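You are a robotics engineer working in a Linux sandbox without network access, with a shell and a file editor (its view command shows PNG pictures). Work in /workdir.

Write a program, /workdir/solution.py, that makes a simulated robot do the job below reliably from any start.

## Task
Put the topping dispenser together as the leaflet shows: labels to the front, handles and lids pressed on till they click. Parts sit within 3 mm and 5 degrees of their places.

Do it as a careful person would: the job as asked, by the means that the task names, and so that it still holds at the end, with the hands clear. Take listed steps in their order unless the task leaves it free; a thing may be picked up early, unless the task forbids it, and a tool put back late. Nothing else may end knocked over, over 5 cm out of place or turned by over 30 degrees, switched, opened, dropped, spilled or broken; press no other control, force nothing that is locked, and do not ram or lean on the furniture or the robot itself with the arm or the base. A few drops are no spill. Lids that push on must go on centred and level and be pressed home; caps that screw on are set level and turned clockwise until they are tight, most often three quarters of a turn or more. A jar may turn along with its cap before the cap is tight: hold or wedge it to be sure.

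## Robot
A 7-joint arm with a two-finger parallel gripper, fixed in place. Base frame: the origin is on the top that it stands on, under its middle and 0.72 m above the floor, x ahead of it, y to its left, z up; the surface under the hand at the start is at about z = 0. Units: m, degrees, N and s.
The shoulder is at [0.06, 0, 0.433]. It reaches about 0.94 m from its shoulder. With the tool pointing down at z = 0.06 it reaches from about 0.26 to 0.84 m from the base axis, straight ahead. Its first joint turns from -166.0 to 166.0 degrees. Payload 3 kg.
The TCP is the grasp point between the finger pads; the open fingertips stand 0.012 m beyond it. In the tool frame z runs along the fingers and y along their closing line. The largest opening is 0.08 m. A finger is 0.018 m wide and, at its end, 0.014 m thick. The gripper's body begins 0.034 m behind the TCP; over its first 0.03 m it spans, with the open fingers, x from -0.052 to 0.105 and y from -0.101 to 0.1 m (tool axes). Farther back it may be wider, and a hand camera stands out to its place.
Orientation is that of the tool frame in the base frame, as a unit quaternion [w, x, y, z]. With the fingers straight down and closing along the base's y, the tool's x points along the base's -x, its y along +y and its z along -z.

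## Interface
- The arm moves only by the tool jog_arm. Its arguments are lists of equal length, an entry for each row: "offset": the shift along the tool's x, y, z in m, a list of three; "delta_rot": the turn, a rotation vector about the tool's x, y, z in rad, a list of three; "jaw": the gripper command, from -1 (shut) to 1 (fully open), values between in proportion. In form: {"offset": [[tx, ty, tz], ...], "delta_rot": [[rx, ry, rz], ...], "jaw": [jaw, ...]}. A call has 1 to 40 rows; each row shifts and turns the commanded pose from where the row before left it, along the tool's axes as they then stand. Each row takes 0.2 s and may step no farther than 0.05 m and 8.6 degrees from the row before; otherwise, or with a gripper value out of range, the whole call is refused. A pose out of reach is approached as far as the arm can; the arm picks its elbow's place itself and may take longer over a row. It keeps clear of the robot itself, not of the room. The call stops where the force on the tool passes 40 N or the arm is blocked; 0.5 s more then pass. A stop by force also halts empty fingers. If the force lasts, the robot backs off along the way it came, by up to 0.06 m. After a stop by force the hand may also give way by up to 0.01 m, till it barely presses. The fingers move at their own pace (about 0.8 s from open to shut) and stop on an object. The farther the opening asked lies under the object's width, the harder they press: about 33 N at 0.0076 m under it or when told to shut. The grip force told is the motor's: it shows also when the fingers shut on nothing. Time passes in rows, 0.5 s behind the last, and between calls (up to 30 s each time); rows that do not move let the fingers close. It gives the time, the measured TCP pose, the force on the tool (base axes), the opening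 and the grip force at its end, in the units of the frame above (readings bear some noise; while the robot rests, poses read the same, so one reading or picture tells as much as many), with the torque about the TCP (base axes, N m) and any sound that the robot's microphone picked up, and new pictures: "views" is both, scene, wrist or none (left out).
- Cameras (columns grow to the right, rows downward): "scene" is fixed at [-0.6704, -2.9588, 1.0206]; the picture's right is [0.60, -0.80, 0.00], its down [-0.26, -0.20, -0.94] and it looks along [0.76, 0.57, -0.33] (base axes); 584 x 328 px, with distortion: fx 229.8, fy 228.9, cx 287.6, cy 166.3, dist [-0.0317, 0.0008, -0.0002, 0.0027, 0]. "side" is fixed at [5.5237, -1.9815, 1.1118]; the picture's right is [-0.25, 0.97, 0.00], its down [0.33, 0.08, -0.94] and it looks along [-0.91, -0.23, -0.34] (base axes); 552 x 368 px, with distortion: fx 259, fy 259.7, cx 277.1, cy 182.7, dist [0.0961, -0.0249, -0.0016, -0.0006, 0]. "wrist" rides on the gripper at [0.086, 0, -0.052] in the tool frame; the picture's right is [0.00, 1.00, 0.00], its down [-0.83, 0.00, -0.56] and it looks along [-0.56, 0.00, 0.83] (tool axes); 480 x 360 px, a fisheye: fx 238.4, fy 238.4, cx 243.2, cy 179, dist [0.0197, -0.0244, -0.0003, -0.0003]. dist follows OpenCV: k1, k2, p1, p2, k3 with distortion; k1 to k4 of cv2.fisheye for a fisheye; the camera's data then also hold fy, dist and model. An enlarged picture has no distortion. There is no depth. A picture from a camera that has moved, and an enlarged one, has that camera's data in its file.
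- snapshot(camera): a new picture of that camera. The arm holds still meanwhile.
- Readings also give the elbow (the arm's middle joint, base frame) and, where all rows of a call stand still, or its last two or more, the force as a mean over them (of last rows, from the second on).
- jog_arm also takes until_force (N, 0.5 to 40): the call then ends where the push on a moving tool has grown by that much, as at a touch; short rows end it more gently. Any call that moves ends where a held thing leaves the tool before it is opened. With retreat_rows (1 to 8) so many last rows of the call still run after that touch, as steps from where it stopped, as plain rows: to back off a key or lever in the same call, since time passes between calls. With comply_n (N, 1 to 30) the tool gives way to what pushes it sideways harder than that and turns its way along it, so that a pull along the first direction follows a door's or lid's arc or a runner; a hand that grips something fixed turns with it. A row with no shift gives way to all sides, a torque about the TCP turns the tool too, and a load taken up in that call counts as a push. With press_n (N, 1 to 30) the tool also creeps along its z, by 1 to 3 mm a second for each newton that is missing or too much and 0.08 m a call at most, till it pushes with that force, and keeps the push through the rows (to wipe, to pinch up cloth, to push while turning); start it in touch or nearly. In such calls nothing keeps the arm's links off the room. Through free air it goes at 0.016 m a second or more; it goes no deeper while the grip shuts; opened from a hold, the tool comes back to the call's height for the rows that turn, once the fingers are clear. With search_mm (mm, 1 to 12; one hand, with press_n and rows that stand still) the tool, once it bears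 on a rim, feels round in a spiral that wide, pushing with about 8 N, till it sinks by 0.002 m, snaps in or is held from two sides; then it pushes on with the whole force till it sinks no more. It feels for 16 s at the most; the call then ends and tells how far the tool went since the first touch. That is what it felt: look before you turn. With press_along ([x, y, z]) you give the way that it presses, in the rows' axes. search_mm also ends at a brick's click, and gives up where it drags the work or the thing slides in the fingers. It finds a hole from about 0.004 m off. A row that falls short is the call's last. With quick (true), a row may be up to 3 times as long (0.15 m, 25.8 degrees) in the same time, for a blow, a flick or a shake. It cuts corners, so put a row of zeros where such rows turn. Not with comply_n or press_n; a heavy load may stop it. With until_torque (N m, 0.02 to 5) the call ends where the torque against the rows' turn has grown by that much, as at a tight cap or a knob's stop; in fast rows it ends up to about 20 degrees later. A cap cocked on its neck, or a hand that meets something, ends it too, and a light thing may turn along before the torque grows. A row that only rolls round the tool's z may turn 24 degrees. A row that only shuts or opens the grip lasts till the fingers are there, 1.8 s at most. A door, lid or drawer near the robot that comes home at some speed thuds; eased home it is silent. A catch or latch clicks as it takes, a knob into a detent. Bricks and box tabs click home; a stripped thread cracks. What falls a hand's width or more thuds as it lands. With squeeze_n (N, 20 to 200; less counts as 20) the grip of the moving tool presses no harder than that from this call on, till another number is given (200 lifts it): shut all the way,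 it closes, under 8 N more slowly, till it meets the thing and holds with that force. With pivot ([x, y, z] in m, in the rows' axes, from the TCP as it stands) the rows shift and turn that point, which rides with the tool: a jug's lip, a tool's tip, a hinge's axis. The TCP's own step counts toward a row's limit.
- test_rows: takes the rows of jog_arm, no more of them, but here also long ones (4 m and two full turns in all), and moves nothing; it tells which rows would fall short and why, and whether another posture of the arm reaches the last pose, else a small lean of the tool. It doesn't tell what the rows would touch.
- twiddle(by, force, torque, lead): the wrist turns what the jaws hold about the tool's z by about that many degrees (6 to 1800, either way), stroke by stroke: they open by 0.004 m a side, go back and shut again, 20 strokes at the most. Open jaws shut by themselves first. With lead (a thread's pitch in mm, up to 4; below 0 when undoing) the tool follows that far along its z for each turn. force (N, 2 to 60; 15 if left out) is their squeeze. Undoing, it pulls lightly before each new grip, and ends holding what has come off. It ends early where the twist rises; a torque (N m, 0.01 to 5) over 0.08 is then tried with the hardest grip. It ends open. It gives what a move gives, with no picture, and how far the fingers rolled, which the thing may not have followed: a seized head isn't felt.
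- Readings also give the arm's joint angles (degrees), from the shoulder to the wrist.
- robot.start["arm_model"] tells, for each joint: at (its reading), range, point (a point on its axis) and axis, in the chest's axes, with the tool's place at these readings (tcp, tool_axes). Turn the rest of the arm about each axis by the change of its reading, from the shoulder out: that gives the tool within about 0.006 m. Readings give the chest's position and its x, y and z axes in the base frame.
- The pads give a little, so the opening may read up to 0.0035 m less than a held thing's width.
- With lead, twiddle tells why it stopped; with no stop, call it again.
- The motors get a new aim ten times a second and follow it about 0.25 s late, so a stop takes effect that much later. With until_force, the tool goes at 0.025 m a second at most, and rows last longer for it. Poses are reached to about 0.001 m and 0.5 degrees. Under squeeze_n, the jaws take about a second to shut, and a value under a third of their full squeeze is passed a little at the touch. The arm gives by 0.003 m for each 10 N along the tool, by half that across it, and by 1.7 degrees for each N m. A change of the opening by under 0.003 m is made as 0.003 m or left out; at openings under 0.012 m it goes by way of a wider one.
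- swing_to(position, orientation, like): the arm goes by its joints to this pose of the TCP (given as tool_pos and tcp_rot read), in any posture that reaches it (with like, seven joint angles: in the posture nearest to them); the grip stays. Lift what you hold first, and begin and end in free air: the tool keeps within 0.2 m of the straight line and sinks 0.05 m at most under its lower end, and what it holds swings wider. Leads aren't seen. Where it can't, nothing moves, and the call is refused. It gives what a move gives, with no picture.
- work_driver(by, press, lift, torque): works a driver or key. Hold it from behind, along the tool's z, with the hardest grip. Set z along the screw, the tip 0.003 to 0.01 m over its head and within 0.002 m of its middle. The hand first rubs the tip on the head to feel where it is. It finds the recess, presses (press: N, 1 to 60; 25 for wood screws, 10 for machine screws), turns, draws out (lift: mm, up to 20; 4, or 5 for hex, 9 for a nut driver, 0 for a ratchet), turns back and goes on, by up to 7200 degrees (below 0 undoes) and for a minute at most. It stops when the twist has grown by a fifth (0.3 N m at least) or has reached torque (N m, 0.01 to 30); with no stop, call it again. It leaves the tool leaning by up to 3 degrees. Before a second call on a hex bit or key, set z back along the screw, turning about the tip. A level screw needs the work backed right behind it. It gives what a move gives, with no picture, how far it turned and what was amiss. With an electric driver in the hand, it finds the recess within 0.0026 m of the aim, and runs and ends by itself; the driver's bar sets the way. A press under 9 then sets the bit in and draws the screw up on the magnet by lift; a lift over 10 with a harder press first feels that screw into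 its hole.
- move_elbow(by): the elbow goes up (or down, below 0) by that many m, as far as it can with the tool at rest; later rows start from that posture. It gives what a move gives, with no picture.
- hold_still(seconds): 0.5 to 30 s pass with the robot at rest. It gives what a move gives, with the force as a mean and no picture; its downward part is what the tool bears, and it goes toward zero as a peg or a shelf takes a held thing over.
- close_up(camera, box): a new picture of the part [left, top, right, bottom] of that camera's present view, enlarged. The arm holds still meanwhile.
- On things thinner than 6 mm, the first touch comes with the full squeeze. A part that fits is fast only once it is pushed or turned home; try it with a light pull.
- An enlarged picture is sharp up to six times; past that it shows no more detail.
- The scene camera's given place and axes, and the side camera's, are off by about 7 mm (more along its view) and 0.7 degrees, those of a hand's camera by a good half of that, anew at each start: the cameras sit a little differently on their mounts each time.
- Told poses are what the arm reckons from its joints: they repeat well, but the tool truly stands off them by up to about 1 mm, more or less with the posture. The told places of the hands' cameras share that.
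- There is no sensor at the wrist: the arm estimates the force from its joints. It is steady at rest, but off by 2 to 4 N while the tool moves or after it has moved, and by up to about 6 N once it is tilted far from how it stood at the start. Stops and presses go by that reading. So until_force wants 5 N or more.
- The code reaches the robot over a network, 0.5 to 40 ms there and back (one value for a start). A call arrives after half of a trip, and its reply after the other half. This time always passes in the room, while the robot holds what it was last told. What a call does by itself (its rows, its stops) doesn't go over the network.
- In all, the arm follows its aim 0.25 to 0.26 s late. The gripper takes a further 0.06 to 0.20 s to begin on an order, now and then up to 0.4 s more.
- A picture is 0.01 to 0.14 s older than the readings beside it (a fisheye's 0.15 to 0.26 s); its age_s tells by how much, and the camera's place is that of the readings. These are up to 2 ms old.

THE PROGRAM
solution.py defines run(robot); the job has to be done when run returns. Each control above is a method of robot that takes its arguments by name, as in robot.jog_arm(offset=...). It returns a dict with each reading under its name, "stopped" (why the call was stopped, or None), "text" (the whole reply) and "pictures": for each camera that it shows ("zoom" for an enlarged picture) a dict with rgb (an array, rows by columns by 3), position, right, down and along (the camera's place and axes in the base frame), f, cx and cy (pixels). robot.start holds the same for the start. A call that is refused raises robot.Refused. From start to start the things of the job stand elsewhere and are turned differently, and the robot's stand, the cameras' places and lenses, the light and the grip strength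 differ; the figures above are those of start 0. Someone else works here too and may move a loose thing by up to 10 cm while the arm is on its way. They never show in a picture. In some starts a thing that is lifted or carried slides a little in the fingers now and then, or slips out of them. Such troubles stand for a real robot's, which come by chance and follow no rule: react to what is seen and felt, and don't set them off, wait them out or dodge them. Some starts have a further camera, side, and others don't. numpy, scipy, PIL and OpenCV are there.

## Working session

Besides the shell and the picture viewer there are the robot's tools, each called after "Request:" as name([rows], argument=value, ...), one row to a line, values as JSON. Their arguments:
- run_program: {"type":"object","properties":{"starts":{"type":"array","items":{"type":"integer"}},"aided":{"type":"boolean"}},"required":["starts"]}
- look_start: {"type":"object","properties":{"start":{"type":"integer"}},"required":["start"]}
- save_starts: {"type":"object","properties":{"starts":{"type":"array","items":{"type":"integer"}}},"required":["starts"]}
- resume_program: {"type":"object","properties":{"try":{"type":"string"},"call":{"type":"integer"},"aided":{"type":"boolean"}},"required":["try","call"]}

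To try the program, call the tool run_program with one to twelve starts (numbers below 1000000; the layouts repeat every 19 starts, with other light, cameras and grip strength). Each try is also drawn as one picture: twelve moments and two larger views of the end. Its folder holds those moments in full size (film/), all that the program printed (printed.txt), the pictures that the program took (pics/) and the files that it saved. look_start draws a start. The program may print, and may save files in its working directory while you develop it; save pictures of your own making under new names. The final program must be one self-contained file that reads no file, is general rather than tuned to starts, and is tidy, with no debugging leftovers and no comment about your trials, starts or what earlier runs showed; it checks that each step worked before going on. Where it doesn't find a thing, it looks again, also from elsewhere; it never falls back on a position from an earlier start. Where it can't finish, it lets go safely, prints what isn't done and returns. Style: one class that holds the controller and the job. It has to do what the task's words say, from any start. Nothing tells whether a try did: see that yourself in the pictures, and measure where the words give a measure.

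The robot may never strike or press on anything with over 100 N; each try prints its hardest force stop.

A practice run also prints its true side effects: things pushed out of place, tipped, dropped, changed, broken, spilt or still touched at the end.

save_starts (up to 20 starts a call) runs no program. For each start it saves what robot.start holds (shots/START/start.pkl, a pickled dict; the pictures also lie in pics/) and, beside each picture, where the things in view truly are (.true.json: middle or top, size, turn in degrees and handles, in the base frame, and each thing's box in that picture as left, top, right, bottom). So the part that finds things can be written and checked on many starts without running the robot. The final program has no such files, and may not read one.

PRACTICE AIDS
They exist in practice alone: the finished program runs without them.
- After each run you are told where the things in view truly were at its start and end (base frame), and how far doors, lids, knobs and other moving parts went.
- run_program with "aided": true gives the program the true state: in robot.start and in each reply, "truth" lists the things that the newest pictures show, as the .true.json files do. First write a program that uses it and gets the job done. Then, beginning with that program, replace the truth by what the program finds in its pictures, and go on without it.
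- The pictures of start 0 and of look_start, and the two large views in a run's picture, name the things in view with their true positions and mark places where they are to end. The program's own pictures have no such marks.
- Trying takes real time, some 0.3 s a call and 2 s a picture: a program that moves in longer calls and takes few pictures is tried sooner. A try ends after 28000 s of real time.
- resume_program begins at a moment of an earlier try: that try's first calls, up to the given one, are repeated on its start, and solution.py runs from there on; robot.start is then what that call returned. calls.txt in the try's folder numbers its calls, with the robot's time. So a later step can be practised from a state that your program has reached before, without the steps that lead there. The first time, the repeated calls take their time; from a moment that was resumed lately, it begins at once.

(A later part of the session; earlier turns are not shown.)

```bash
cd /workdir; cat src/g_plan.py
```

```text
    # -------------------------------------------------------------- clearance

    def boxes(self, kind, poses):
        """Centres, axes (as rows) and half sizes of the boxes round a thing, for each of the poses."""
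        rows = np.array(self.BOUNDS[kind], float)
        limits = rows[:, :6].reshape(-1, 3, 2) * MM
        frames = np.array([self.turn("x", row[6]) @ self.shift(*box.mean(1)) for row, box in zip(rows, limits)])
        return self.placed_boxes(np.asarray(poses)[:, None] @ frames, np.diff(limits)[..., 0] / 2)

    def hand_at(self, poses, opening, first=0):
        limits = self.hand_boxes(opening)[first:] * MM
        frames = np.array([self.shift(*box.mean(1)) for box in limits])
        return self.placed_boxes(np.asarray(poses)[:, None] @ frames, np.diff(limits)[..., 0] / 2)

    def laden(self, poses, opening):
        """The boxes round the hand and round what it holds."""
        hand = self.hand_at(poses, opening)
        if not self.held:
            return hand
        return [np.concatenate(pair, 1) for pair in zip(hand, self.boxes(self.held.kind, poses @ self.grip))]

    @staticmethod
    def placed_boxes(frames, halves):
        centres = frames[..., :3, 3]
        return centres, frames[..., :3, :3].swapaxes(-1, -2), np.broadcast_to(halves, centres.shape)

    @staticmethod
    def lowest(boxes):
        centres, axes, halves = boxes
        return (centres[..., 2] - (np.abs(axes[..., 2]) * halves).sum(-1)).min(1)

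    def separation(self, boxes, thing):
        """For each row of boxes, at least how far it is from the thing."""
        centres, axes, halves = boxes
        others, other_axes, other_halves = (part[0] for part in self.boxes(thing.kind, [thing.pose]))
        offsets = others - centres[:, :, None]
        gaps = (np.linalg.norm(offsets, axis=3) - np.linalg.norm(halves, axis=2)[..., None]
                - np.linalg.norm(other_halves, axis=1))
        row, box, other = np.nonzero(gaps < 0.08)
        own, their = axes[row, box], other_axes[other]
        tests = np.concatenate([own, their, np.cross(own[:, :, None], their[:, None]).reshape(-1, 9, 3)], 1)
        sizes = np.linalg.norm(tests, axis=2)
        spans = (np.abs(tests @ offsets[row, box, other, :, None])
                 - np.abs(tests @ own.swapaxes(1, 2)) @ halves[row, box, :, None]
                 - np.abs(tests @ their.swapaxes(1, 2)) @ other_halves[other, :, None])[..., 0]
        gaps[row, box, other] = np.where(sizes > 0.01, spans / np.maximum(sizes, 0.01), -1).max(1, initial=-1)
        return gaps.min((1, 2))

    def others(self, *skip):
        return [thing for thing in self.things if not any(thing is one for one in (self.held, *skip))]

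    def room_round(self, part, shifts, *skip):
        """How far the part would be from the nearest thing after each of the shifts."""
        boxes = self.boxes(part.kind, np.array(shifts) @ part.pose)
        return np.min([self.separation(boxes, thing) for thing in self.others(part, *skip)], 0)

    def room_at(self, places, things):
        """How far each of the places on the table is from the nearest of the things."""
        posts = self.placed_boxes(np.array([[self.shift(*place[:2], 0.03)] for place in places]), [MM, MM, 0.03])
        return np.min([self.separation(posts, thing) for thing in things], 0)

    def gaps(self, angles, opening, things):
        """For each row of joint angles, how far the hand, its load and the forearm stay from each thing."""
        poses, points, axes = self.forward(angles)
        wrist, across = points[:, 5], axes[:, 5]
        forearm = points[:, 3] - wrist
        forearm -= across * (forearm * across).sum(1, keepdims=True)
        forearm /= np.linalg.norm(forearm, axis=1, keepdims=True)
        frame = np.stack([across, forearm, np.cross(across, forearm)], 1)
        arm = (np.stack([wrist, wrist + 0.2 * forearm], 1), np.stack([frame, frame], 1),
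               np.broadcast_to([[0.1, 0.05, 0.05], [0.08, 0.15, 0.06]], (len(wrist), 2, 3)))
        hand = self.laden(poses, opening)
        both = [np.concatenate(pair, 1) for pair in zip(hand, arm)]
        return np.array([self.separation(hand if thing.kind == "robot" else both, thing) for thing in things]).T

    def clearance(self, poses, opening, things):
        """The gaps to the things at each tool pose, and the room left in the joints."""
        angles, room = self.postures(poses)
        return self.gaps(angles, opening, things), room

    # ----------------------------------------------------------------- travel

    def opening(self):
        return self.width if self.held else max(self.reading["grip_width"], 0.04 * (self.jaw + 1))

    def inside(self, places):
        """How far the places lie inside the area that the things were found on, and so on the table."""
        sides = ConvexHull(self.table).equations
        return -(places[..., :2] @ sides[:, :2].T + sides[:, 2]).max(-1)

    @staticmethod
    def cheapest(costs):
        """The nodes on the cheapest way from the first to the last, if there is one. A cost of 0 means no link."""
        after = dijkstra(costs, indices=len(costs) - 1, return_predecessors=True)[1]
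        nodes = [0]
        while after[nodes[-1]] >= 0:
            nodes.append(after[nodes[-1]])
        return nodes if len(nodes) > 1 else []

    def leeway(self, angles):
        """For each row of joint angles: the tool pose, and the height over the table and the gaps to all things."""
        poses, opening = self.forward(angles)[0], self.opening()
        return poses, np.c_[self.lowest(self.laden(poses, opening)), self.gaps(angles, opening, self.others())]

    def safe(self, angles, ends):
        """Which rows of joint angles keep well over the table and off all things; the nearer
        they are to one of the ends, as leeway gives them, the more it counts that those don't."""
        (poses, gaps), (end_poses, end_gaps) = self.leeway(angles), ends
        turned = np.arccos(((np.einsum("nij,mij->nm", poses[:, :3, :3], end_poses[:, :3, :3]) - 1) / 2).clip(-1, 1))
        away = (cdist(poses[:, :2, 3], end_poses[:, :2, 3]) + 0.1 * turned - 0.015).clip(0)
        need = (np.minimum(end_gaps - 3 * MM, 2 * MM) + 0.25 * away[..., None]).min(1).clip(None, 0.025)
        need[:, 0] = (end_gaps[:, 0] - 3 * MM + 0.6 * away).min(1).clip(None, 0.115)
        return (gaps > need).all(1)

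    def sweep_of(self, first, last):
        """Joint angles at short steps from one posture to another."""
        return np.linspace(first, last, int(np.abs(last - first).max() / 0.04) + 6)

    def route(self, goal):
        """Postures that lead to the goal by the joints, through free air. Empty if none are found."""
        (last,), (room,) = self.postures([goal])
        if room < 0:
            return []
        ends, vias = self.leeway(np.array([self.angles, last])), []
        a, b = self.to_polar(self.tool), self.to_polar(goal)
        for end in (a, b):
            offsets = self.random.uniform((-0.1, -30, 0, -30, 0, 0), (0.3, 30, 0.4, 30, 0, 0), (60, 6))
            offsets *= self.random.uniform(0.1, 1, (60, 1))
            vias += [end + (0, 0, up, 0, 0, 0) for up in (0.03, 0.06, 0.1, 0.15, 0.22, 0.3)]
            vias += [end * (1, 1, 1, 1, *[index % 2] * 2) + offset for index, offset in enumerate(offsets)]
        vias += [[radius, bearing, height, twist, 0, 0] for bearing, twist in np.linspace(a, b, 5)[:, [1, 3]]
                 for radius, height in ((0.36, 0.34), (0.42, 0.46), (0.55, 0.4))]
        vias = [self.from_polar(via) for via in vias]
        angles, room = self.postures(vias)
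        angles = np.vstack([self.nearby(vias[:66])[0][room[:66] > 2], angles[room > 4]])
        nodes = np.vstack([self.angles, angles[self.safe(angles, ends)], last])
        costs = 0.8 + cdist(nodes, nodes, "chebyshev") + 0.2 * cdist(nodes, nodes)
        passed = set()
        for _ in range(600):
            way = self.cheapest(costs)
            for link in set(zip(way, way[1:])) - passed:
                angles = self.sweep_of(*nodes[list(link)])
                places = self.forward(angles)[0][:, :3, 3]
                bulge = places - np.linspace(places[0], places[-1], len(places))
                if (np.linalg.norm(bulge, axis=1).max() > 0.16 or places[:, 2].min() < places[[0, -1], 2].min() - 0.03
                        or not self.safe(angles, ends).all()):
                    costs[link] = costs[link[::-1]] = np.inf
                    break
                passed.add(link)
            else:
                return nodes[way[1:]]
        return []

    def swing(self, angles):
        """Goes by the joints, which keeps the elbow from wandering off to a side. False if that is refused."""
        pose = self.forward(angles[None])[0][0]
        x, y, z, w = Rotation.from_matrix(pose[:3, :3]).as_quat().tolist()
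        try:
            self.note(self.robot.swing_to(position=pose[:3, 3].tolist(), orientation=[w, x, y, z],
                                          like=np.degrees(angles).tolist()))
        except self.robot.Refused as error:
            self.log("REFUSED", error)  #D
            return False
        if np.abs(self.angles - angles).max() > 0.15: self.log("swing off", np.degrees(angles), np.degrees(self.angles))  #D
        if self.reading["stopped"]:
            raise RuntimeError("the arm was stopped")
        return True

    def fly(self, goal):
        """Goes to the goal through the free air over everything. False if it doesn't get there."""
        for _ in range(4):
            way = self.route(goal)
            if len(way) not in (1, 2): self.log("route", len(way), self.to_polar(self.tool), self.to_polar(goal))  #D
            for angles in way:
                if not self.swing(angles):
                    poses = self.forward(self.sweep_of(self.angles, angles))[0][1:]
                    self.move([row for ends in zip([self.tool, *poses], poses) for row in self.line(*ends)])
                    break
            if np.less(self.gap(self.tool, goal), (5 * MM, 2)).all():
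                return self.move([], rest=2)
        return False

    def follow(self, way):
        """Runs along the tool poses: by rows, or in small hops by the joints where those are short
        of room or the elbow has wandered off. False if it doesn't get to the end."""
        upright, room = self.postures([self.tool, *way])
        done, hopped = 0, False
        while done < len(way):
            count = np.argmax(np.r_[room[done + 1:done + 13], 0] < 12)
            hopped = count == 0 or not hopped and np.abs(upright[done] - self.angles).max() > 0.4
            if hopped:
                count = min(2, len(way) - done)
                (angles,), (reached,) = self.nearby([way[done + count - 1]])
                gaps = self.leeway(self.sweep_of(self.angles, angles))[1]
                clear = (gaps > np.minimum(gaps[[0, -1]].min(0) - 2 * MM, 4 * MM)).all()
                self.log("hop", reached, clear, np.degrees(self.angles).round(), np.degrees(angles).round())  #D
                if not reached:
                    return False
            if not (hopped and clear and self.swing(angles) or self.move(way[done:done + count])):
                return False
            done += count
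        return self.move([], rest=2)

    def headroom(self, poses, goal):
        """The poses, each as low as the hand and its load may pass there on their way to the goal."""
        def gaps(tools):
            boxes = self.laden(tools, self.opening())
            return np.array([self.lowest(boxes), *(self.separation(boxes, thing) for thing in self.others()[1:])]).T

        ends = np.array([self.tool, goal])
        away = np.linalg.norm(poses[:, None, :2, 3] - ends[:, :2, 3], axis=2, keepdims=True)
        margins = (gaps(ends) + 0.2 * away).min(1).clip(8 * MM, 0.02)
        poses = poses.copy()
        poses[:, 2, 3] = 0.45
        for step in 0.22 / 2 ** np.arange(7):
            poses[(gaps(self.shift(z=-step) @ poses) > margins).all(1), 2, 3] -= step
        floor = np.full(len(poses), 0.0 if self.held else ends[:, 2, 3].min())
        floor[[0, -1]] = ends[:, 2, 3]
        poses[:, 2, 3] = np.maximum(poses[:, 2, 3], floor)
        return poses

    def trace(self, stations, goal):
        """Tool poses for the rows of a slow way through the stations, as low as can be."""
        polar = [self.to_polar(self.tool)]
        for station in stations[1:]:
            count = max(abs(station[3:] - polar[-1][3:]).max() / 8, 2)
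            polar += list(np.linspace(polar[-1], station, int(count) + 1)[1:])
        poses = self.headroom(np.array([self.from_polar(row) for row in polar]), goal)
        heights, order = ndimage.maximum_filter1d(poses[:, 2, 3], 3), np.arange(len(poses))
        poses[:, 2, 3] = (heights - 0.05 * np.abs(order - order[:, None])).max(1)
        return [row for ends in zip([self.tool, *poses], [*poses, goal]) for row in self.line(*ends, self.CREEP)]

    def spill(self, places, falls):
        """The risk that a part that falls so far at each of the places is lost: it may
        bounce off something, and roll over the table's edge or up to the robot."""
        axes = self.stand.pose[:2, :2]
        ways = (places - self.stand.pose[:2, 3]) @ axes
        ways[:, 0] -= ways[:, 0].clip(-0.05, 0.05)
        ends = places + ways @ axes.T * (1.3 * falls / (np.linalg.norm(ways, axis=1) + MM))[:, None]
        bounce = 5 * np.exp(1 - self.room_at(places, self.others()).clip(0.02) / 0.02)
        inward = ((0.27 - np.linalg.norm(ends - self.shoulder[:2], axis=1)) / 0.04).clip(0, 3)
        outward = ((-0.05 - self.inside(ends)) / 0.15).clip(0, 1)
        return falls * (bounce + inward) + outward + 0.2 * np.exp(-(self.inside(places) + 0.05).clip(0) / falls)

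    def low_way(self, goal):
        """Tool poses for a way to the goal on which a part that slips out falls least far, or None.

        Between the ends the hand is upright, or leans outward close to the robot, which leaves the joints more room.
        """
        start, end = self.to_polar(self.tool), self.to_polar(goal)
        places = np.vstack([self.tool[:3, 3], self.level(0)[::7, ::7].reshape(-1, 3), goal[:3, 3]])[:, :2]
        away = np.linalg.norm(places[:, None] - places[[0, -1]], axis=2)
        near = away.sum(1) < away[0, 1] + 0.3
        places, away = places[near], away[near] + 1e-6
        x, y = (places - self.shoulder[:2]).T
        polar = start + away[:, :1] / away.sum(1, keepdims=True) * (end - start)
        polar[-1] = end
        shares = (1 - away / np.minimum(0.14, away[0, 1])).clip(0)
        polar[:, 4:] = shares @ [start[4:], end[4:]]
        polar[:, 0], polar[:, 1] = np.hypot(x, y), np.degrees(np.arctan2(y, x))
        outward = np.c_[np.sin(np.radians(polar[:, 3])), np.cos(np.radians(polar[:, 3]))]
        lacking = ((0.32 - polar[:, 0]) / 0.004).clip(None, 25) - (polar[:, 4:] * outward).sum(1)
        polar[:, 4:] += outward * np.minimum(lacking.clip(0), away.min(1) / 0.004)[:, None]
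        poses = self.headroom(np.array([self.from_polar(row) for row in polar]), goal)
        gaps, room = self.clearance(poses, self.opening(), self.others())
        falls, inside = 0.03 + self.lowest(self.laden(poses, self.opening())).clip(0), self.inside(places)
        costs = (falls + self.spill(places, falls) + 2 * (0.03 - inside).clip(0)
                 + 0.02 * (12 - room).clip(0) + 3 * ((room < 2) | (gaps.min(1) < 4 * MM)))
        lengths = cdist(poses[:, :3, 3], poses[:, :3, 3]) * (cdist(places, places) < 0.042)
        for _ in range(6):
            way = self.trace(polar[self.cheapest(lengths * (costs + costs[:, None]))], goal)
            gaps, room = self.clearance(way, self.opening(), self.others())
            snags = np.array(way)[(gaps.min(1) < 2 * MM) | (room < 0), :2, 3]
            if not len(snags):
                return way
            self.log("snag", snags[0], gaps.min(), room.min())  #D
            costs += 3 * (cdist(places, snags).min(1) < 0.03)
        return None

    def creep(self, goal):
        """Goes to the goal slowly and low, between the things. False if it doesn't get there."""
        way = self.low_way(goal)
        self.log("creep", None if way is None else (len(way), np.array([pose[2, 3] for pose in way[::4]]) * 100 // 1))  #D
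        return way is not None and self.follow(way)

    def go(self, goal):
        """Brings the hand to the goal, low if it holds something."""
        if not ((self.held and self.creep(goal) or self.fly(goal)) and self.settle(goal, 2 * MM)):
            raise RuntimeError("the arm can't get there")

    def rise(self, height):
        """Lifts the hand straight up, as far as it reaches."""
        self.follow(self.line(self.tool, self.shift(z=height) @ self.tool, 0.01))

    def screens(self, *skip):
        """The shapes and poses of what may hide other things."""
        held = [(self.shapes[self.held.kind], self.tool @ self.grip)] if self.held else []
        return [(self.shapes[thing.kind], thing.pose) for thing in self.others(*skip)[1:]] + (
            [] if any(self.held is one for one in skip) else held)

    def aim(self, target, yaw, tilt, height):
        """The tool pose at that height from which the camera looks at the target."""
        camera = self.tool_pose((0, 0, height), yaw, tilt) @ self.LENS
        spot = camera[:3, 3] + camera[:3, 2] * (target[2] - camera[2, 3]) / camera[2, 2]
        return self.tool_pose(target - spot + (0, 0, height), yaw, tilt)

    def face(self, target, yaw=None, tilt=12, skip=(), normal=None):
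        """Brings the camera to where it sees the target from above all that may stand about: looking about
        toward yaw if that is given, and from the front if it is a surface with a normal. False if it can't."""
        options = np.array(list(itertools.product(range(0, 360, 20), (-10, 0, 12, 25, 40), (0.3, 0.35, 0.42))))
        poses = [self.aim(target, *option) for option in options]
        gaps, room = self.clearance(poses, 0.08, self.others())
        twists = np.array([self.to_polar(pose)[3] for pose in [self.tool, *poses]])
        turns = np.abs(twists[1:] - twists[0]) / 6 if yaw is None else np.abs((options[:, 0] - yaw + 180) % 360 - 180)
        costs = turns + np.abs(options[:, 1] - tilt) + 200 * options[:, 2] + 3 * np.maximum(0, 25 - room)
        usable = (gaps.min(1) > 0.035) & (room > 14)
        near = target + 0.02 * np.vstack([np.eye(3), -np.eye(3)[:2]])
        if normal is not None:
            usable &= (np.array(poses) @ self.LENS)[:, :3, 2] @ normal < -0.24
            near -= np.outer((near - target) @ normal, normal)
            near = np.vstack([near, target - (0, 0, 0.014)])
        order = np.flatnonzero(usable)[np.argsort(costs[usable])]
        eyes = (np.array(poses) @ self.LENS)[order, :3, 3]
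        hidden = [np.any([self.blocked(*screen, near, eye) for screen in self.screens(*skip)], 0).sum() for eye in eyes]
        ranks = sorted(np.flatnonzero(np.less(hidden, 1 if normal is not None else 3)), key=hidden.__getitem__)
        return any(self.fly(poses[order[rank]]) for rank in ranks[:6])
```

```bash
cd /workdir; cat src/i_grasp.py
```

```text
    # --------------------------------------------------------------- planning

    def fitted(self, kind, slot):
        """The part of that kind in the slot, or None."""
        return next((thing for thing in self.things if thing.kind == kind and thing.slot == slot), None)

    def assembled(self):
        return [thing for thing in self.things if thing.slot is not None]

    def loose(self, kind=None):
        return [thing for thing in self.things
                if thing.kind in self.PARTS and thing.slot is None and kind in (None, thing.kind)]

    def mate(self, kind, slot):
        return self.stand if kind == "chute" else self.fitted(self.PARTS[kind].onto, slot)

    def belongs(self, part, slot):
        return part.kind != "hopper" or part.colour == self.colours[slot]

    def goal(self, kind, slot, like=None):
        """Where the part belongs; of its like turns, the one nearest to the given pose."""
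        pose = self.mate(kind, slot).pose @ self.shift(*np.array(self.PARTS[kind].place) * MM)
        if kind == "chute":
            pose = pose @ self.shift(0.1 * slot - 0.05)
        return pose if like is None else self.twin(kind, pose, like)

    def twin(self, kind, pose, like):
        axis, step = self.PARTS[kind].twins
        return max((pose @ self.turn(axis, angle) for angle in range(0, 360, step)),
                   key=lambda other: np.sum(other[:3, :3] * like[:3, :3]))

    def holds(self, part, aside):
        """Where the fingers may hold a part: a point (mm), the directions in which they
        may close, its width there (mm) and a cost; with aside, also to move it only."""
        x, y, _ = np.eye(3)
        ring = [self.turn("z" if part.kind == "lid" else "y", angle)[:3, 0] for angle in range(0, 180, 15)]
        holds = {
            "chute": [((0, 0, 70), (x, y), 56, 0), ((0, 0, 78), (x, y), 56, 10)],
            "wheel": [((0, -36.5, 0.5), ring, 8, 0), ((0, -39.5, 5), (x,), 8, 15)],
            "handle": [((0, -3, 0), ring, 32, 0), ((0, -7, 0), (x,), 32, 5), ((0, -7, 5), (x,), 32, 12)],
            "hopper": [((0, 0, 80), (x, y), 56, 0), ((0, 0, 90), (x, y), 56, 10)],
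            "lid": [((0, 0, 25.5), ring, 18, 0)],
        }[part.kind]
        return holds + aside * {
            "chute": [((0, 0, up), (x, y), 56, 20) for up in (38, 54)]
            + [((0, 0, 13), (x, y), 44, 25)] * int(part.pose[2, 2] < -0.9),
            "wheel": [((0, along, up), (x,), width, 5 + abs(along - 7) + up)
                      for along in (-6, 7, 20) for up, width in ((0, 40), (21, 21))] + [((0, 42.5, 0), (x,), 8, 20)],
            "handle": [((0, 0, up), (y,), 20, 23 + up) for up in (7, 14)],
            "hopper": [((0, 0, up), (x, y), 56, 20) for up in (12, 22, 36, 50, 65)],
            "lid": [((0, 0, 8), (x, y), 56, 20)] + [((side, 0, 8), (y,), 56, 25) for side in (-16, 16)],
        }[part.kind]

    def grasps(self, part, tilts, aside=False):
        """Ways to take a part where it lies; one that leans on something, also by the fingertips alone."""
        pose, found = self.rolled(part.kind, part.pose), []
        for point, ways, width, cost in self.holds(part, aside):
            opening = min(80, width + 22) * MM
            for way, side, tilt, up in itertools.product(ways, (1, -1), tilts, (0, 7) if part.leaning else (0,)):
                way = side * pose[:3, :3] @ way
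                if abs(way[2]) < (0.13 if len(ways) > 2 else 0.52):
                    lean = np.radians(abs(tilt))
                    tip = (12 * np.cos(lean) + 9 * np.sin(lean)) * MM
                    place = self.apply(pose, np.array(point) * MM)
                    place[2] = max(place[2] + up * MM + (tip - 12 * MM) * (part.kind == "lid"),
                                   tip + 2.5 * MM + abs(way[2]) * (opening / 2 + 0.015))
                    tool = (self.shift(*place) @ self.turn("z", np.degrees(np.arctan2(-way[0], way[1])))
                            @ self.turn("x", np.degrees(np.arcsin(way[2]))) @ self.tool_pose((0, 0, 0), 0, tilt))
                    grip = np.linalg.solve(tool, part.pose)
                    end_on = part.kind == "wheel" and grip[0, 3] < -0.01
                    found.append(SimpleNamespace(grip=grip, width=width * MM, tilt=tilt, opening=opening,
                                                 cost=cost + 6 * up + abs(tilt) / 2 + 35 * end_on))
        return found

    def strain(self, part, tools, opening, backs=((0, 0, 0), (0, 0, 0.04), (0, 0, 0.08))):
        """How awkward each tool pose and the way to it are: infinite where they can't be, more where
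        the like has failed before, and BLOCKED more for each loose part that is in the way."""
        tools, things = np.array(tools), self.others(part)
        movable = np.array([thing.kind in self.PARTS and thing.slot is None for thing in things])
        gaps, room = np.ones((len(tools), len(things))), np.full(len(tools), 90.0)
        gaps[:, 0] = self.lowest(self.hand_at(tools, 0, 6))
        for back in [*backs, None]:
            usable = (gaps[:, ~movable].min(1) > 2 * MM) & (room > 3)
            if back is not None and usable.any():
                nearer, less = self.clearance(self.shift(*back) @ tools[usable], opening, things)
                gaps[usable], room[usable] = np.minimum(gaps[usable], nearer), np.minimum(room[usable], less)
        blocks = movable & (gaps < 4 * MM)
        costs = 60 * np.exp(-np.where(blocks, 1, gaps).min(1).clip(0) / (6 * MM)) + 2 * np.maximum(0, 22 - room)
        for failed in self.failed:
            alike = np.einsum("nij,ij->n", tools[:, :3, :3], failed[:3, :3]) > 1 + 2 * np.cos(np.radians(18))
            costs += 50 * alike * (np.linalg.norm(tools[:, :3, 3] - failed[:3, 3], axis=1) < 0.03)
        return np.where(usable, costs + self.BLOCKED * blocks.sum(1), np.inf)

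    def passes(self, plan):
        """The tool poses that the hand passes at the plan's part, and its opening there."""
        if plan.grasp is None:
            tools, opening = [self.shift(*share * plan.way) @ plan.tool for share in (0, 0.5, 1)], 0
        else:
            tools, opening = [plan.part.pose @ np.linalg.inv(plan.grasp.grip)], plan.grasp.opening
        return [self.shift(z=up) @ tool for tool in tools for up in (0, 0.04, 0.08)], opening

    def in_the_way(self, plan):
        things = [thing for thing in self.loose() if thing is not plan.part]
        gaps = self.clearance(*self.passes(plan), things)[0]
        return [thing for thing, gap in zip(things, gaps.T) if gap.min() < 4 * MM]

    def best_grasps(self, part, grasps, count):
        """The easiest of the grasps, with the strain of the pick added to their cost."""
        for opening in {grasp.opening for grasp in grasps}:
            group = [grasp for grasp in grasps if grasp.opening == opening]
            tools = [part.pose @ np.linalg.inv(grasp.grip) for grasp in group]
            clear = self.separation(self.hand_at(tools, opening), part) > 1.5 * MM
            for grasp, cost in zip(group, np.where(clear, self.strain(part, tools, opening), np.inf)):
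                grasp.cost += cost
        return sorted((grasp for grasp in grasps if np.isfinite(grasp.cost)), key=lambda grasp: grasp.cost)[:count]

    @staticmethod
    def turns_left(part):
        """How many quarter turns bring the part the same way up as it is to be fitted."""
        if part.kind in ("wheel", "handle"):
            return int(abs(part.pose[2, 1]) > 0.3)
        return int(part.pose[2, 2] < 0.9) + int(part.pose[2, 2] < -0.4)

    def ready(self, part):
        return not (part.leaning or self.turns_left(part))

    def plan_fit(self, part, slot):
        """The best way to take the part from where it lies to its slot, or None."""
        spec, goal = self.PARTS[part.kind], self.goal(part.kind, slot)
        grasps = self.best_grasps(part, self.grasps(part, range(-30, 41, 10)), 100) if self.ready(part) else []
        if not grasps:
            return None
        axis, step = spec.twins
        angles = range(0, 360, step) if axis == "z" else (0, -15, 15, -30, 30)
        options = list(itertools.product(grasps, angles))
        tools = [goal @ self.turn(axis, angle) @ np.linalg.inv(grasp.grip) for grasp, angle in options]
        plans = []
        for standoff, above, extra in ((22, 0.025, 0), (10, 0.005, 60)):
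            out = -goal[:3, :3] @ spec.way * (spec.depth + standoff) * MM
            path = [(0, 0, 0), out, (0, 0, 0.05), out + (0, 0, above)]
            costs = self.strain(part, tools, grasps[0].width + 0.01, path)
            costs += [extra + grasp.cost + abs(angle) / 3 * (axis == "y") for grasp, angle in options]
            best = costs.argmin()
            if np.isfinite(costs[best]):
                plans.append(SimpleNamespace(part=part, grasp=options[best][0], tool=tools[best], slot=slot,
                                             standoff=standoff, cost=costs[best]))
            if costs[best] < 100:
                break
        return min(plans, key=lambda plan: plan.cost, default=None)

    def free_spots(self, part, count=8):
        """The most open places among those between which the parts lay, and the room round them."""
        cells = self.level(0)[::4, ::4].reshape(-1, 3)
        reach = np.linalg.norm(cells[:, :2] - self.shoulder[:2], axis=1)
        cells = cells[(self.inside(cells) > 0) & (reach > 0.24) & (reach < 0.66)]
        room = np.minimum(0.05 + self.inside(cells), self.room_at(cells, self.others(part)))
        spots = []
        for index in np.argsort(-room):
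            if room[index] > 0.05 and all(np.linalg.norm(cells[index] - spot) > 0.05 for spot, _ in spots):
                spots.append((cells[index], room[index]))
        return spots[:count]

    def plan_move(self, part, slot=None, keep_clear=None, righting=False):
        """The best way to set the part down elsewhere, or None; with righting, turned toward the way up that it needs.

        With slot, it is to be easy to go on from there; with keep_clear, out of the way of that plan.
        """
        pairs, options = self.rightings(part) if righting else self.levellings(part), []
        for (grasp, tilt), (spot, room), yaw in itertools.product(pairs, self.free_spots(part), range(0, 360, 30)):
            cost = grasp.cost + 400 * max(0, 0.14 - room) + 60 * np.linalg.norm(spot - part.pose[:3, 3])
            tool = self.set_down(part, grasp, tilt, spot[:2], yaw)
            options.append(SimpleNamespace(part=part, grasp=grasp, tool=tool, slot=None, cost=cost))
        if not options:
            return None
        costs = self.strain(part, [option.tool for option in options], max(grasp.opening for grasp, _ in pairs))
        if keep_clear is not None:
            hand = self.hand_at(*self.passes(keep_clear))
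            for index in np.flatnonzero(np.isfinite(costs)):
                placed = self.thing(part.kind, None, options[index].tool @ options[index].grasp.grip)
                costs[index] += self.BLOCKED * (self.separation(hand, placed).min() < 0.015)
        for option, cost in zip(options, costs):
            option.cost += cost if cost < self.BLOCKED else np.inf
        options = sorted((option for option in options if np.isfinite(option.cost)), key=lambda option: option.cost)
        if slot is None or not options:
            return options[0] if options else None
        home, tried = (part.pose, part.leaning), []
        for option in options:
            part.pose, part.leaning = self.rested(part.kind, option.tool @ option.grasp.grip), False
            if len(tried) < 8 and not any(np.less(self.gap(part.pose, pose), (0.1, 40)).all() for _, pose in tried):
                option.then = self.prospect(part, slot)
                option.cost += option.then + self.BLOCKED * self.turns_left(part)
                tried.append((option, part.pose))
                if option.then < 70:
                    break
        part.pose, part.leaning = home
        return min((option for option, _ in tried), key=lambda option: option.cost)

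    def prospect(self, part, slot):
        """How awkward the part's next step toward the slot is."""
        steps = [self.plan_fit(part, slot)] if self.ready(part) else [grasp for grasp, _ in self.rightings(part)]
        return min((step.cost for step in steps if step), default=10 * self.BLOCKED)

    def levellings(self, part):
        """The easiest grasps, each with the tilt of the tool that brings the part nearest to a way that it can lie."""
        def lean(grasp, tilt):
            pose, axis = self.tool_pose((0, 0, 0), 0, tilt) @ grasp.grip, "xyz".index(self.PARTS[part.kind].twins[0])
            slopes = np.arcsin(np.clip([pose[2, axis], self.rested(part.kind, pose)[2, axis]], -1, 1))
            return np.degrees(np.ptp(slopes)) + abs(tilt - grasp.tilt) / 4

        return [(grasp, min(range(-40, 61, 4), key=lambda tilt: lean(grasp, tilt)) if part.leaning else grasp.tilt)
                for grasp in self.best_grasps(part, self.grasps(part, range(-45, 66, 5), True), 6)]

    def pushers(self, part):
        """Poses of the shut hand, turned and leaning all ways, with its tips at several heights of the part."""
        low, top = np.percentile(self.apply(part.pose, self.shapes[part.kind].corners)[:, 2], (0, 100))
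        turns = itertools.product(range(0, 360, 30), range(-45, 61, 15), (0, -25, 25))
        hands = self.stand.pose @ [self.tool_pose((0, 0, 0), yaw, tilt) @ self.turn("x", roll)
                                   for yaw, tilt, roll in turns]
        hands[:, :3, 3] = np.c_[-0.012 * hands[:, :2, 2], np.zeros(len(hands))]
        hands[:, 2, 3] = -self.lowest([boxes[:, :6] for boxes in self.hand_at(hands, 0)])
        heights = [max(low + 3 * MM, share * top) for share in (0, 0.3, 0.7)]
        hands = np.vstack([self.shift(*self.middle(part)[:2], height) @ hands for height in heights])
        return hands[self.lowest(self.hand_at(hands, 0)) > 2 * MM]

    def push_ways(self, part):
        """The shifts by which the part can be pushed, each with a cost: less where it can be taken sooner."""
        lying = self.thing(part.kind, part.colour, self.rested(part.kind, part.pose))
        grasps = self.grasps(lying, (-20, 0, 20, 40), True)
        takes = lying.pose @ np.linalg.inv([grasp.grip for grasp in grasps])
        middle, lengths = self.middle(part), np.arange(0, 0.2, 0.02)
        for heading in range(0, 360, 15):
            way = (self.stand.pose @ self.turn("z", heading))[:3, 0]
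            shifts = np.array([self.shift(*length * way) for length in lengths])
            room = self.room_round(part, shifts, *self.loose())
            on_table = self.inside(middle + shifts[:, :3, 3]) > min(0, self.inside(middle)) - 0.02
            free = np.argmin(np.r_[on_table & (room > min(room[0], 5 * MM) - 2 * MM), False])
            need = next((lengths[index] for index in range(2, free, 2)
                         if self.strain(part, shifts[index] @ takes, grasps[0].opening).min() < np.inf), 0.25)
            if free > 2 and (need < 0.25 or room[free - 1] > max(room[0], 0)):
                way *= min(need + 0.02, lengths[free - 1], 0.08)
                crowded = self.room_round(part, [self.shift(*way / 2), self.shift(*way)]).min() < 0
                yield way, 1000 * (need - min(room[free - 1], 0.08)) + 80 * crowded

    def plan_push(self, part):
        """The best way to push a part that can't be taken toward where it can, or None."""
        hands, plans = self.pushers(part), []
        for way, cost in self.push_ways(part):
            backs = np.outer(np.arange(0.016, 0.08, 0.006), -way / np.linalg.norm(way))
            starts = np.array([self.shift(*back) @ hands for back in backs])
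            gaps = self.separation(self.hand_at(starts.reshape(-1, 4, 4), 0), part).reshape(starts.shape[:2])
            starts = starts[np.argmax(gaps > 3 * MM, 0), range(len(hands))][gaps.max(0) > 3 * MM]
            starts = starts[(self.separation(self.hand_at(self.shift(*0.2 * way) @ starts, 0, 6), part) > 0)
                            & (self.separation(self.hand_at(self.shift(z=0.03) @ starts, 0), part) > 2 * MM)]
            if len(starts):
                path = [(0, 0, 0), (0, 0, 0.04), (0, 0, 0.08), way / 2, way, way + (0, 0, 0.05)]
                costs = (cost + self.strain(part, starts, 0, path) + 20 * np.abs(starts[:, 2, 1])
                         + 1000 * np.abs(starts[:, 2, 3] - 0.012 - 0.6 * self.middle(part)[2]))
                self.log("shove", way, len(starts), cost, costs.min())  #D
                plans.append(SimpleNamespace(part=part, grasp=None, slot=None, tool=starts[costs.argmin()],
                                             way=way, cost=costs.min()))
        return min((plan for plan in plans if np.isfinite(plan.cost)), key=lambda plan: plan.cost, default=None)

    def rightings(self, part):
        """The easiest grasps, each with the tilt of the tool that turns the part toward the way up that it needs."""
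        swing = 72 if part.kind == "handle" else 36 if part.kind == "lid" and part.pose[2, 2] < -0.95 else 90
        pairs = [(grasp, grasp.tilt + way * swing) for way in (-1, 1)
                 for grasp in self.best_grasps(part, self.grasps(part, -way * np.array([25, 36, 47, 58]), True), 24)]
        pairs = [pair for pair in pairs if self.righted(part, self.tool_pose((0, 0, 0), 0, pair[1]) @ pair[0].grip)
                 and self.lowest(self.hand_at([self.set_down(part, *pair, (0, 0), 0)], 0, 6))[0] > 2 * MM]
        return sorted(pairs, key=lambda pair: pair[0].cost)[:4]

    def righted(self, part, pose):
        """Whether the part, let go at the pose, is nearer to the way up that it needs."""
        pose = self.rested(part.kind, pose)
        return abs(pose[2, 1]) < 0.3 if part.kind == "handle" else pose[2, 2] > part.pose[2, 2] + 0.15

    def set_down(self, part, grasp, tilt, place, yaw):
        """The tool pose at which the held part touches the table at the place."""
        return self.lay(part.kind, self.tool_pose((0, 0, 0), yaw, tilt) @ grasp.grip, place) @ np.linalg.inv(grasp.grip)

    def rolled(self, kind, pose):
        """The pose, with a wheel or handle rolled to that one of its like turns whose z is nearest to up."""
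        step = {"wheel": 60, "handle": 5}.get(kind, 360)
        if abs(pose[2, 1]) > 0.99:
            return pose
        return pose @ self.turn("y", step * round(np.degrees(np.arctan2(pose[2, 0], pose[2, 2])) / step))

    def rested(self, kind, pose):
        """The pose in which a part comes to lie on the table when it is let go at the pose."""
        ups, pose = np.array(self.PARTS[kind].rests, float), self.rolled(kind, pose)
        if kind not in ("wheel", "handle"):
            ups = np.vstack([self.apply(self.turn("z", angle), ups) for angle in range(0, 360, 90)])
        up = max(ups @ pose[:3, :3].T, key=lambda way: way[2])
        return self.lay(kind, self.upright(up) @ pose, self.apply(pose, self.shapes[kind].middle)[:2])

    def upright(self, up):
        """The least turn that makes the direction point up."""
        axis = np.cross(up, (0, 0, 1)) + (1e-9, 0, 0)
        return self.screw(np.r_[0, 0, 0, axis / np.linalg.norm(axis) * np.arctan2(np.hypot(*up[:2]), up[2])])

    def lay(self, kind, pose, place):
        """The pose shifted so that the part lies on the table with its middle over the place."""
        middle, corners = (self.apply(pose, points) for points in (self.shapes[kind].middle, self.shapes[kind].corners))
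        return self.shift(*(place - middle[:2]), -corners[:, 2].min()) @ pose

    def cramped(self):
        """Those newly found parts that will be much harder to take once the steps up to theirs are done."""
        def ease(part):
            grasps = self.best_grasps(part, self.grasps(part, range(-20, 41, 10), True), 1)
            return grasps[0].cost % self.BLOCKED if grasps else np.inf

        real, parts = self.things, [part for part in self.loose() if part.new]
        now, later = [ease(part) for part in parts], {}
        self.things = list(real)
        for kind in self.PARTS:
            self.things += [self.thing(kind, None, self.goal(kind, slot), slot) for slot in (0, 1)]
            later.update({index: ease(part) for index, part in enumerate(parts) if part.kind == kind})
        self.things = real
        self.log("cramped", [(part.kind, now[index], later[index]) for index, part in enumerate(parts) if later[index] > 15])  #D
        for index, part in enumerate(parts):
            part.new = later[index] >= now[index] + 40
        return [part for part in parts if part.new]

    def plan_regrasp(self, part, slot):
        """The best move after which the part is easier to fit, or None."""
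        righting = self.plan_move(part, slot, righting=True) if self.turns_left(part) else None
        if righting and righting.grasp.cost < self.BLOCKED:
            return righting
        plain = self.plan_move(part, slot)
        return plain if not righting or plain and max(plain.grasp.cost, plain.then) < self.BLOCKED else righting

    def plan_part(self, kind, slot):
        """The next move of a part of the kind toward the slot, or None."""
        parts = [part for part in self.loose(kind) if self.belongs(part, slot)]
        if not parts:
            raise LookupError(f"no {kind} is to be seen")
        plans = [self.plan_fit(part, slot) for part in parts
                 if self.ready(part) and (kind != "hopper" or self.find_label(part))]
        if min((plan.cost for plan in plans if plan), default=np.inf) > 0.8 * self.BLOCKED:
            plans += [self.plan_regrasp(part, slot) for part in parts]
        return (min(filter(None, plans), key=lambda plan: plan.cost + 40 * (plan.slot is None), default=None)
                or next(filter(None, map(self.plan_push, parts)), None))

    def unblock(self, plan):
        """The plan, or the move that has to come first because a loose part is in its way. None if there is none."""
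        for _ in range(4):
            blockers = self.in_the_way(plan) if plan else []
            if not blockers:
                return plan
            plan = self.plan_move(blockers[0], keep_clear=plan) or self.plan_push(blockers[0])
        return None

    def plan(self, kind, slot):
        """The next move toward getting a part into the slot: first of all, of what is or will be in the way."""
        strays = [part for part in self.loose() if part.leaning] + self.cramped()
        plans = (self.unblock(self.plan_move(part) or self.plan_push(part)) for part in strays)
        return next(filter(None, plans), None) or self.unblock(self.plan_part(kind, slot))
```

```bash
cd /workdir; cat src/a_head.py src/b_init.py; f=runs/035_start55/log.txt; grep -v " pic " $f | awk '$2>=140 && $2<=256' | cut -c1-210 | head -50; grep -n "def truth" -A25 dev/dbg.py
```

```text
"""Assembles the topping dispenser with one arm and its wrist camera."""
import itertools
from types import SimpleNamespace

import cv2
import numpy as np
from scipy import ndimage
from scipy.sparse.csgraph import dijkstra
from scipy.spatial import ConvexHull
from scipy.spatial.distance import cdist
from scipy.spatial.transform import Rotation

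MM = 0.001


class DispenserJob:
    """Controller and job. Poses are 4x4 matrices in the base frame, in metres and degrees."""

    CELL = 0.004
    CREEP = 0.015
    BLOCKED = 150
    PLAY = 2.2 * MM
    GIVE = 0.3 * MM
    SIDES = ("left", "right")
    ROUNDS = ((0.36, 0), (0.46, -20), (0.3, 20))
    DOWN = np.diag([-1.0, 1.0, -1.0, 1.0])
    LENS = np.array([[0.0, -0.8270, -0.5622, 0.086],
                     [1.0, 0.0, 0.0, 0.0],
                     [0.0, -0.5622, 0.8270, -0.052],
                     [0.0, 0.0, 0.0, 1.0]])

    # Boxes round each kind of thing: x, y and z limits in mm, and a turn about x in degrees.
    BOUNDS = {
        "stand": [(-105, 105, -40, 63, 0, 105, 0), (-105, 105, -63, 63, 0, 9, 0)],
        "leaflet": [(-212, 212, -86, -76, -48, 260, -30), (-212, 212, 0, 97, 0, 160, 0)],
        "robot": [(-260, 88, -126, 216, 0, 101, 0), (-255, -185, 130, 200, 100, 900, 0),
                  (-170, 98, -45, 45, 100, 520, 0), (-170, 78, -78, 78, 100, 520, 0),
                  (-170, 45, -108, 108, 100, 520, 0)],
        "chute": [(-28, 28, -28, 28, 28, 84, 0), (-22, 22, -22, 22, 0, 28, 0)],
        "wheel": [(-20, 20, -16, 30, -18, 18, 0), (-6, 6, -39, 39, -6, 6, 0)],
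        "handle": [(-16, 16, -10, 10, -16, 16, 0)],
        "hopper": [(-28, 28, -28, 28, 0, 95, 0)],
        "lid": [(-28, 28, -28, 28, 0, 10, 0), (-9, 9, -9, 9, 10, 26, 0)],
    }
    # The parts in the leaflet's order. onto, place (mm), way and depth (mm) tell what each goes onto,
    # where, from which side and how far in. twins gives the axis and the step (degrees) of the turns
    # that leave it the same. patch is the height and radius (mm) of its patch of colour. rests lists
    # which of its directions may point up on the table: the first as it is to be fitted.
    PARTS = {
        "chute": SimpleNamespace(
            colours=("black", "black"), onto="stand", place=(0, 2.65, 77), way=(0, 0, -1), depth=28,
            twins=("z", 180), patch=(48, 34),
            rests=[(0, 0, 1), (1, 0, 0), (0, 1, 0), (0, 0, -1), (0.945, 0, 0.326), (0, 0.945, 0.326)]),
        "wheel": SimpleNamespace(
            colours=("red", "red"), onto="chute", place=(0, -7, 53), way=(0, 0, -1), depth=49,
            twins=("y", 1), patch=(18, 24), rests=[(0, 0, 1)]),
        "handle": SimpleNamespace(
            colours=("white", "white"), onto="wheel", place=(0, -36.3, 0), way=(0, 1, 0), depth=13,
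            twins=("y", 1), patch=(12, 17), rests=[(0, 0, 1), (0, -1, 0), (0, 1, 0)]),
        "hopper": SimpleNamespace(
            colours=("green", "orange"), onto="chute", place=(0, 0, 74), way=(0, 0, -1), depth=10,
            twins=("z", 360), patch=(50, 36), rests=[(0, 0, 1), (1, 0, 0), (0, 0, -1)]),
        "lid": SimpleNamespace(
            colours=("black", "black"), onto="hopper", place=(0, 0, 88), way=(0, 0, -1), depth=7,
            twins=("z", 90), patch=(10, 32), rests=[(0, 0, 1), (0, 0, -1), (0.58, 0, -0.815)]),
    }

    def __init__(self, robot):
        self.robot = robot
        self.heard = ""
        self.jaw = 1.0
        self.note(robot.start)
        arm = robot.start["arm_model"]
        chest = np.array(robot.start["chest position"])
        self.joint_points = np.array(arm["point"]) + chest
        self.joint_axes = np.array(arm["axis"]) / np.linalg.norm(arm["axis"], axis=1, keepdims=True)
        self.joint_zero = np.radians(arm["at"])
        self.joint_range = np.radians(np.array(arm["range"]) + (1, -1))
        self.tool_zero = self.tool.copy()
        self.shoulder = self.joint_points[1]
        self.wide = self.read_picture(robot.start["pictures"]["wrist"])
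        self.mount = np.eye(4)

        self.shapes = self.make_shapes()
        self.stand = self.thing("stand", None, self.shift(z=-1.0))
        self.stand_known = False
        self.things = [self.thing("robot", None, self.shift(*self.shoulder[:2])), self.stand]
        self.held = None
        self.grip = self.first_grip = None
        self.width = 0.0
        self.refuge = None
        self.returns = 0
        self.rounds = itertools.cycle(self.ROUNDS)
        self.colours = self.PARTS["hopper"].colours
        self.table = list(self.block((-0.05, 0.05), (-0.05, 0.05), [0])[:, :2])
        self.lost = None
        self.searches = len(self.ROUNDS)
        self.failed = []
        self.random = np.random.default_rng(0)

    @staticmethod
    def thing(kind, colour, pose, slot=None):
        """A thing on the map. fronts lists the turns about z that may bring its label to the front; it is
        leaning if it lies on something, and new until the place where it lies is known to have room."""
        fronts = [0, 90, 180, 270] if kind == "hopper" else [0]
        return SimpleNamespace(kind=kind, colour=colour, pose=pose, slot=slot, fronts=fronts, leaning=False, new=True)

 348  144 grip chute 0.746 [1.50 -0.2 0.7 -0 -0 -0] 0.746 [1.50 -0.2 0.7 -0 -0 -0] T[-0.2 -0.8 -1.00] y-0.0 t0
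 349  144 mate stand 0.842 [-0.2 0.3 -0.5 0 0 -0.2] 0.849 [-0.1 0.3 -0.6 0 0 -0.2] T[0.1 -0.8 -0.9] y-0.4 t0
 352  147 SABOTAGE chute [-50.00 2.00 110.00]
 353  150 ERROR chute 0 the arm was stopped
 354  152 DROPPED chute [0.303 0.213 0.145] T[-0.2 -1.10 67.50] y-0.1 t0
 359  156 seated chute 0.786 [0.2 -0.4 -0.7 0.1 0.1 0.1] T[0 -1.00 -0.6] y-0.4 t0 rel[-49.70 3.00 119.00] -180
 359  156 FELL IN chute
 359  156 cramped ()
 360  156 PLAN chute 1 chute fit -10 27.84 [0.404 50.65 0.154 31.97 -0 -10.00]
 366  163 look chute 0.83 [-0.4 -0.4 -0 0 0 0.1] T[1.10 -2.10 -2.00] y0.3 t0
 366  163 slots 0.83 0.631
 373  173 look chute 0.699 [-0 0 -1.30 0 0 -0.1] T[1.10 -2.00 -1.40] y0.2 t0
 373  173 slots 0.699 0.511
 376  175 width 0.0557 [-0.76 0.22 -2.46]
 379  177 creep (46 [9.00 11.00 12.00 12.00 13.00 14.00 18.00 19.00 20.00 20.00 20.00 20.00])
 403  190 grip chute 0.721 [-0.3 -0.6 0.8 0.1 -0.2 0] 0.722 [-0.3 -0.6 0.8 0.1 -0.2 0] T[0.1 -1.30 -0.7] y0.4 t0
 404  190 mate stand 0.69 [-0.3 -0.6 0.2 0 0 0.4] 0.719 [1.50 -0.2 -0.9 0 0 0.4] T[0.7 -1.10 -0.7] y-0.0 t0
 418  196 grip chute 0.717 [0.1 0.1 0.1 -0.1 0.1 -0] 0.717 [0.1 0.1 0.1 -0.1 0.1 -0] T[0.6 -1.00 -0.6] y0.4 t0
 419  196 mate stand 0.611 [0.5 -0 0 0 0 0] 0.744 [1.40 0.7 -1.20 0 0 -0] T[0.8 -0.6 -0.6] y0.0 t0
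 435  207   * None stopped in row 18: the force on the tool changed by as much as was asked; the commanded po [1.00 -1.90 -2.00]
 435  207 push 0.942 [-0.8 -0 0.9 -0 -0.1 -0.1] [1.00 -1.90 -2.00] T[0.6 -1.40 -0.7] y-0.2 t0 rel[51.00 3.20 119.00] -180
 437  208 hop True True [35.00 15.00 19.00 157.00 30.00 -0 -60.00] [23.00 12.00 26.00 159.00 9.00 2.00 -43.00]
 441  212 seated chute 0.833 [-0.6 0 0.5 0.1 -0 -0.2] T[0.7 -0.7 -1.70] y-0.0 t0 rel[51.00 3.20 119.00] -180
 441  212 cramped ()
 444  212 PLAN wheel 0 wheel fit 0 58.92 [0.295 48.07 0.133 124.92 0 0]
 452  219 look wheel 0.766 [0.3 0.1 -1.10 0 0 0.1] T[-0.7 -0.7 -1.70] y0.5 t90
 461  228 look wheel 0.684 [-0.2 -0.9 -0.9 0 0 -0] T[-0.8 -1.60 -1.20] y0.5 t90
 463  231 width 0.0067 [0.33 -1.56 -1.88]
 466  233 creep (40 [4.00 4.00 5.00 8.00 13.00 14.00 17.00 19.00 20.00 20.00])
 476  242 hop True True [22.00 -10.00 25.00 172.00 12.00 21.00 -127.00] [17.00 -12.00 37.00 173.00 23.00 19.00 -138.00]
 478  243 hop True True [19.00 -12.00 34.00 173.00 20.00 19.00 -136.00] [8.00 -14.00 51.00 173.00 35.00 19.00 -148.00]
 489  245 grip wheel 0.658 [1.90 0.4 -0.2 0.7 0.2 0.7] 0.7 [1.60 0.6 0.3 -0.1 -0.9 0.8] T[1.00 -0.9 0.4] y0.3 t90
 490  245 mate chute 0.775 [-0.5 -0.4 0.5 0 0 -0.4] 0.777 [-0.5 -0.4 0.4 0 0 -0.4] T[0.8 -0.5 -1.20] y-0.4 t0
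 498  253 SABOTAGE wheel [-49.00 9.00 184.00]
 500  256 ERROR wheel 0 the arm was stopped
```

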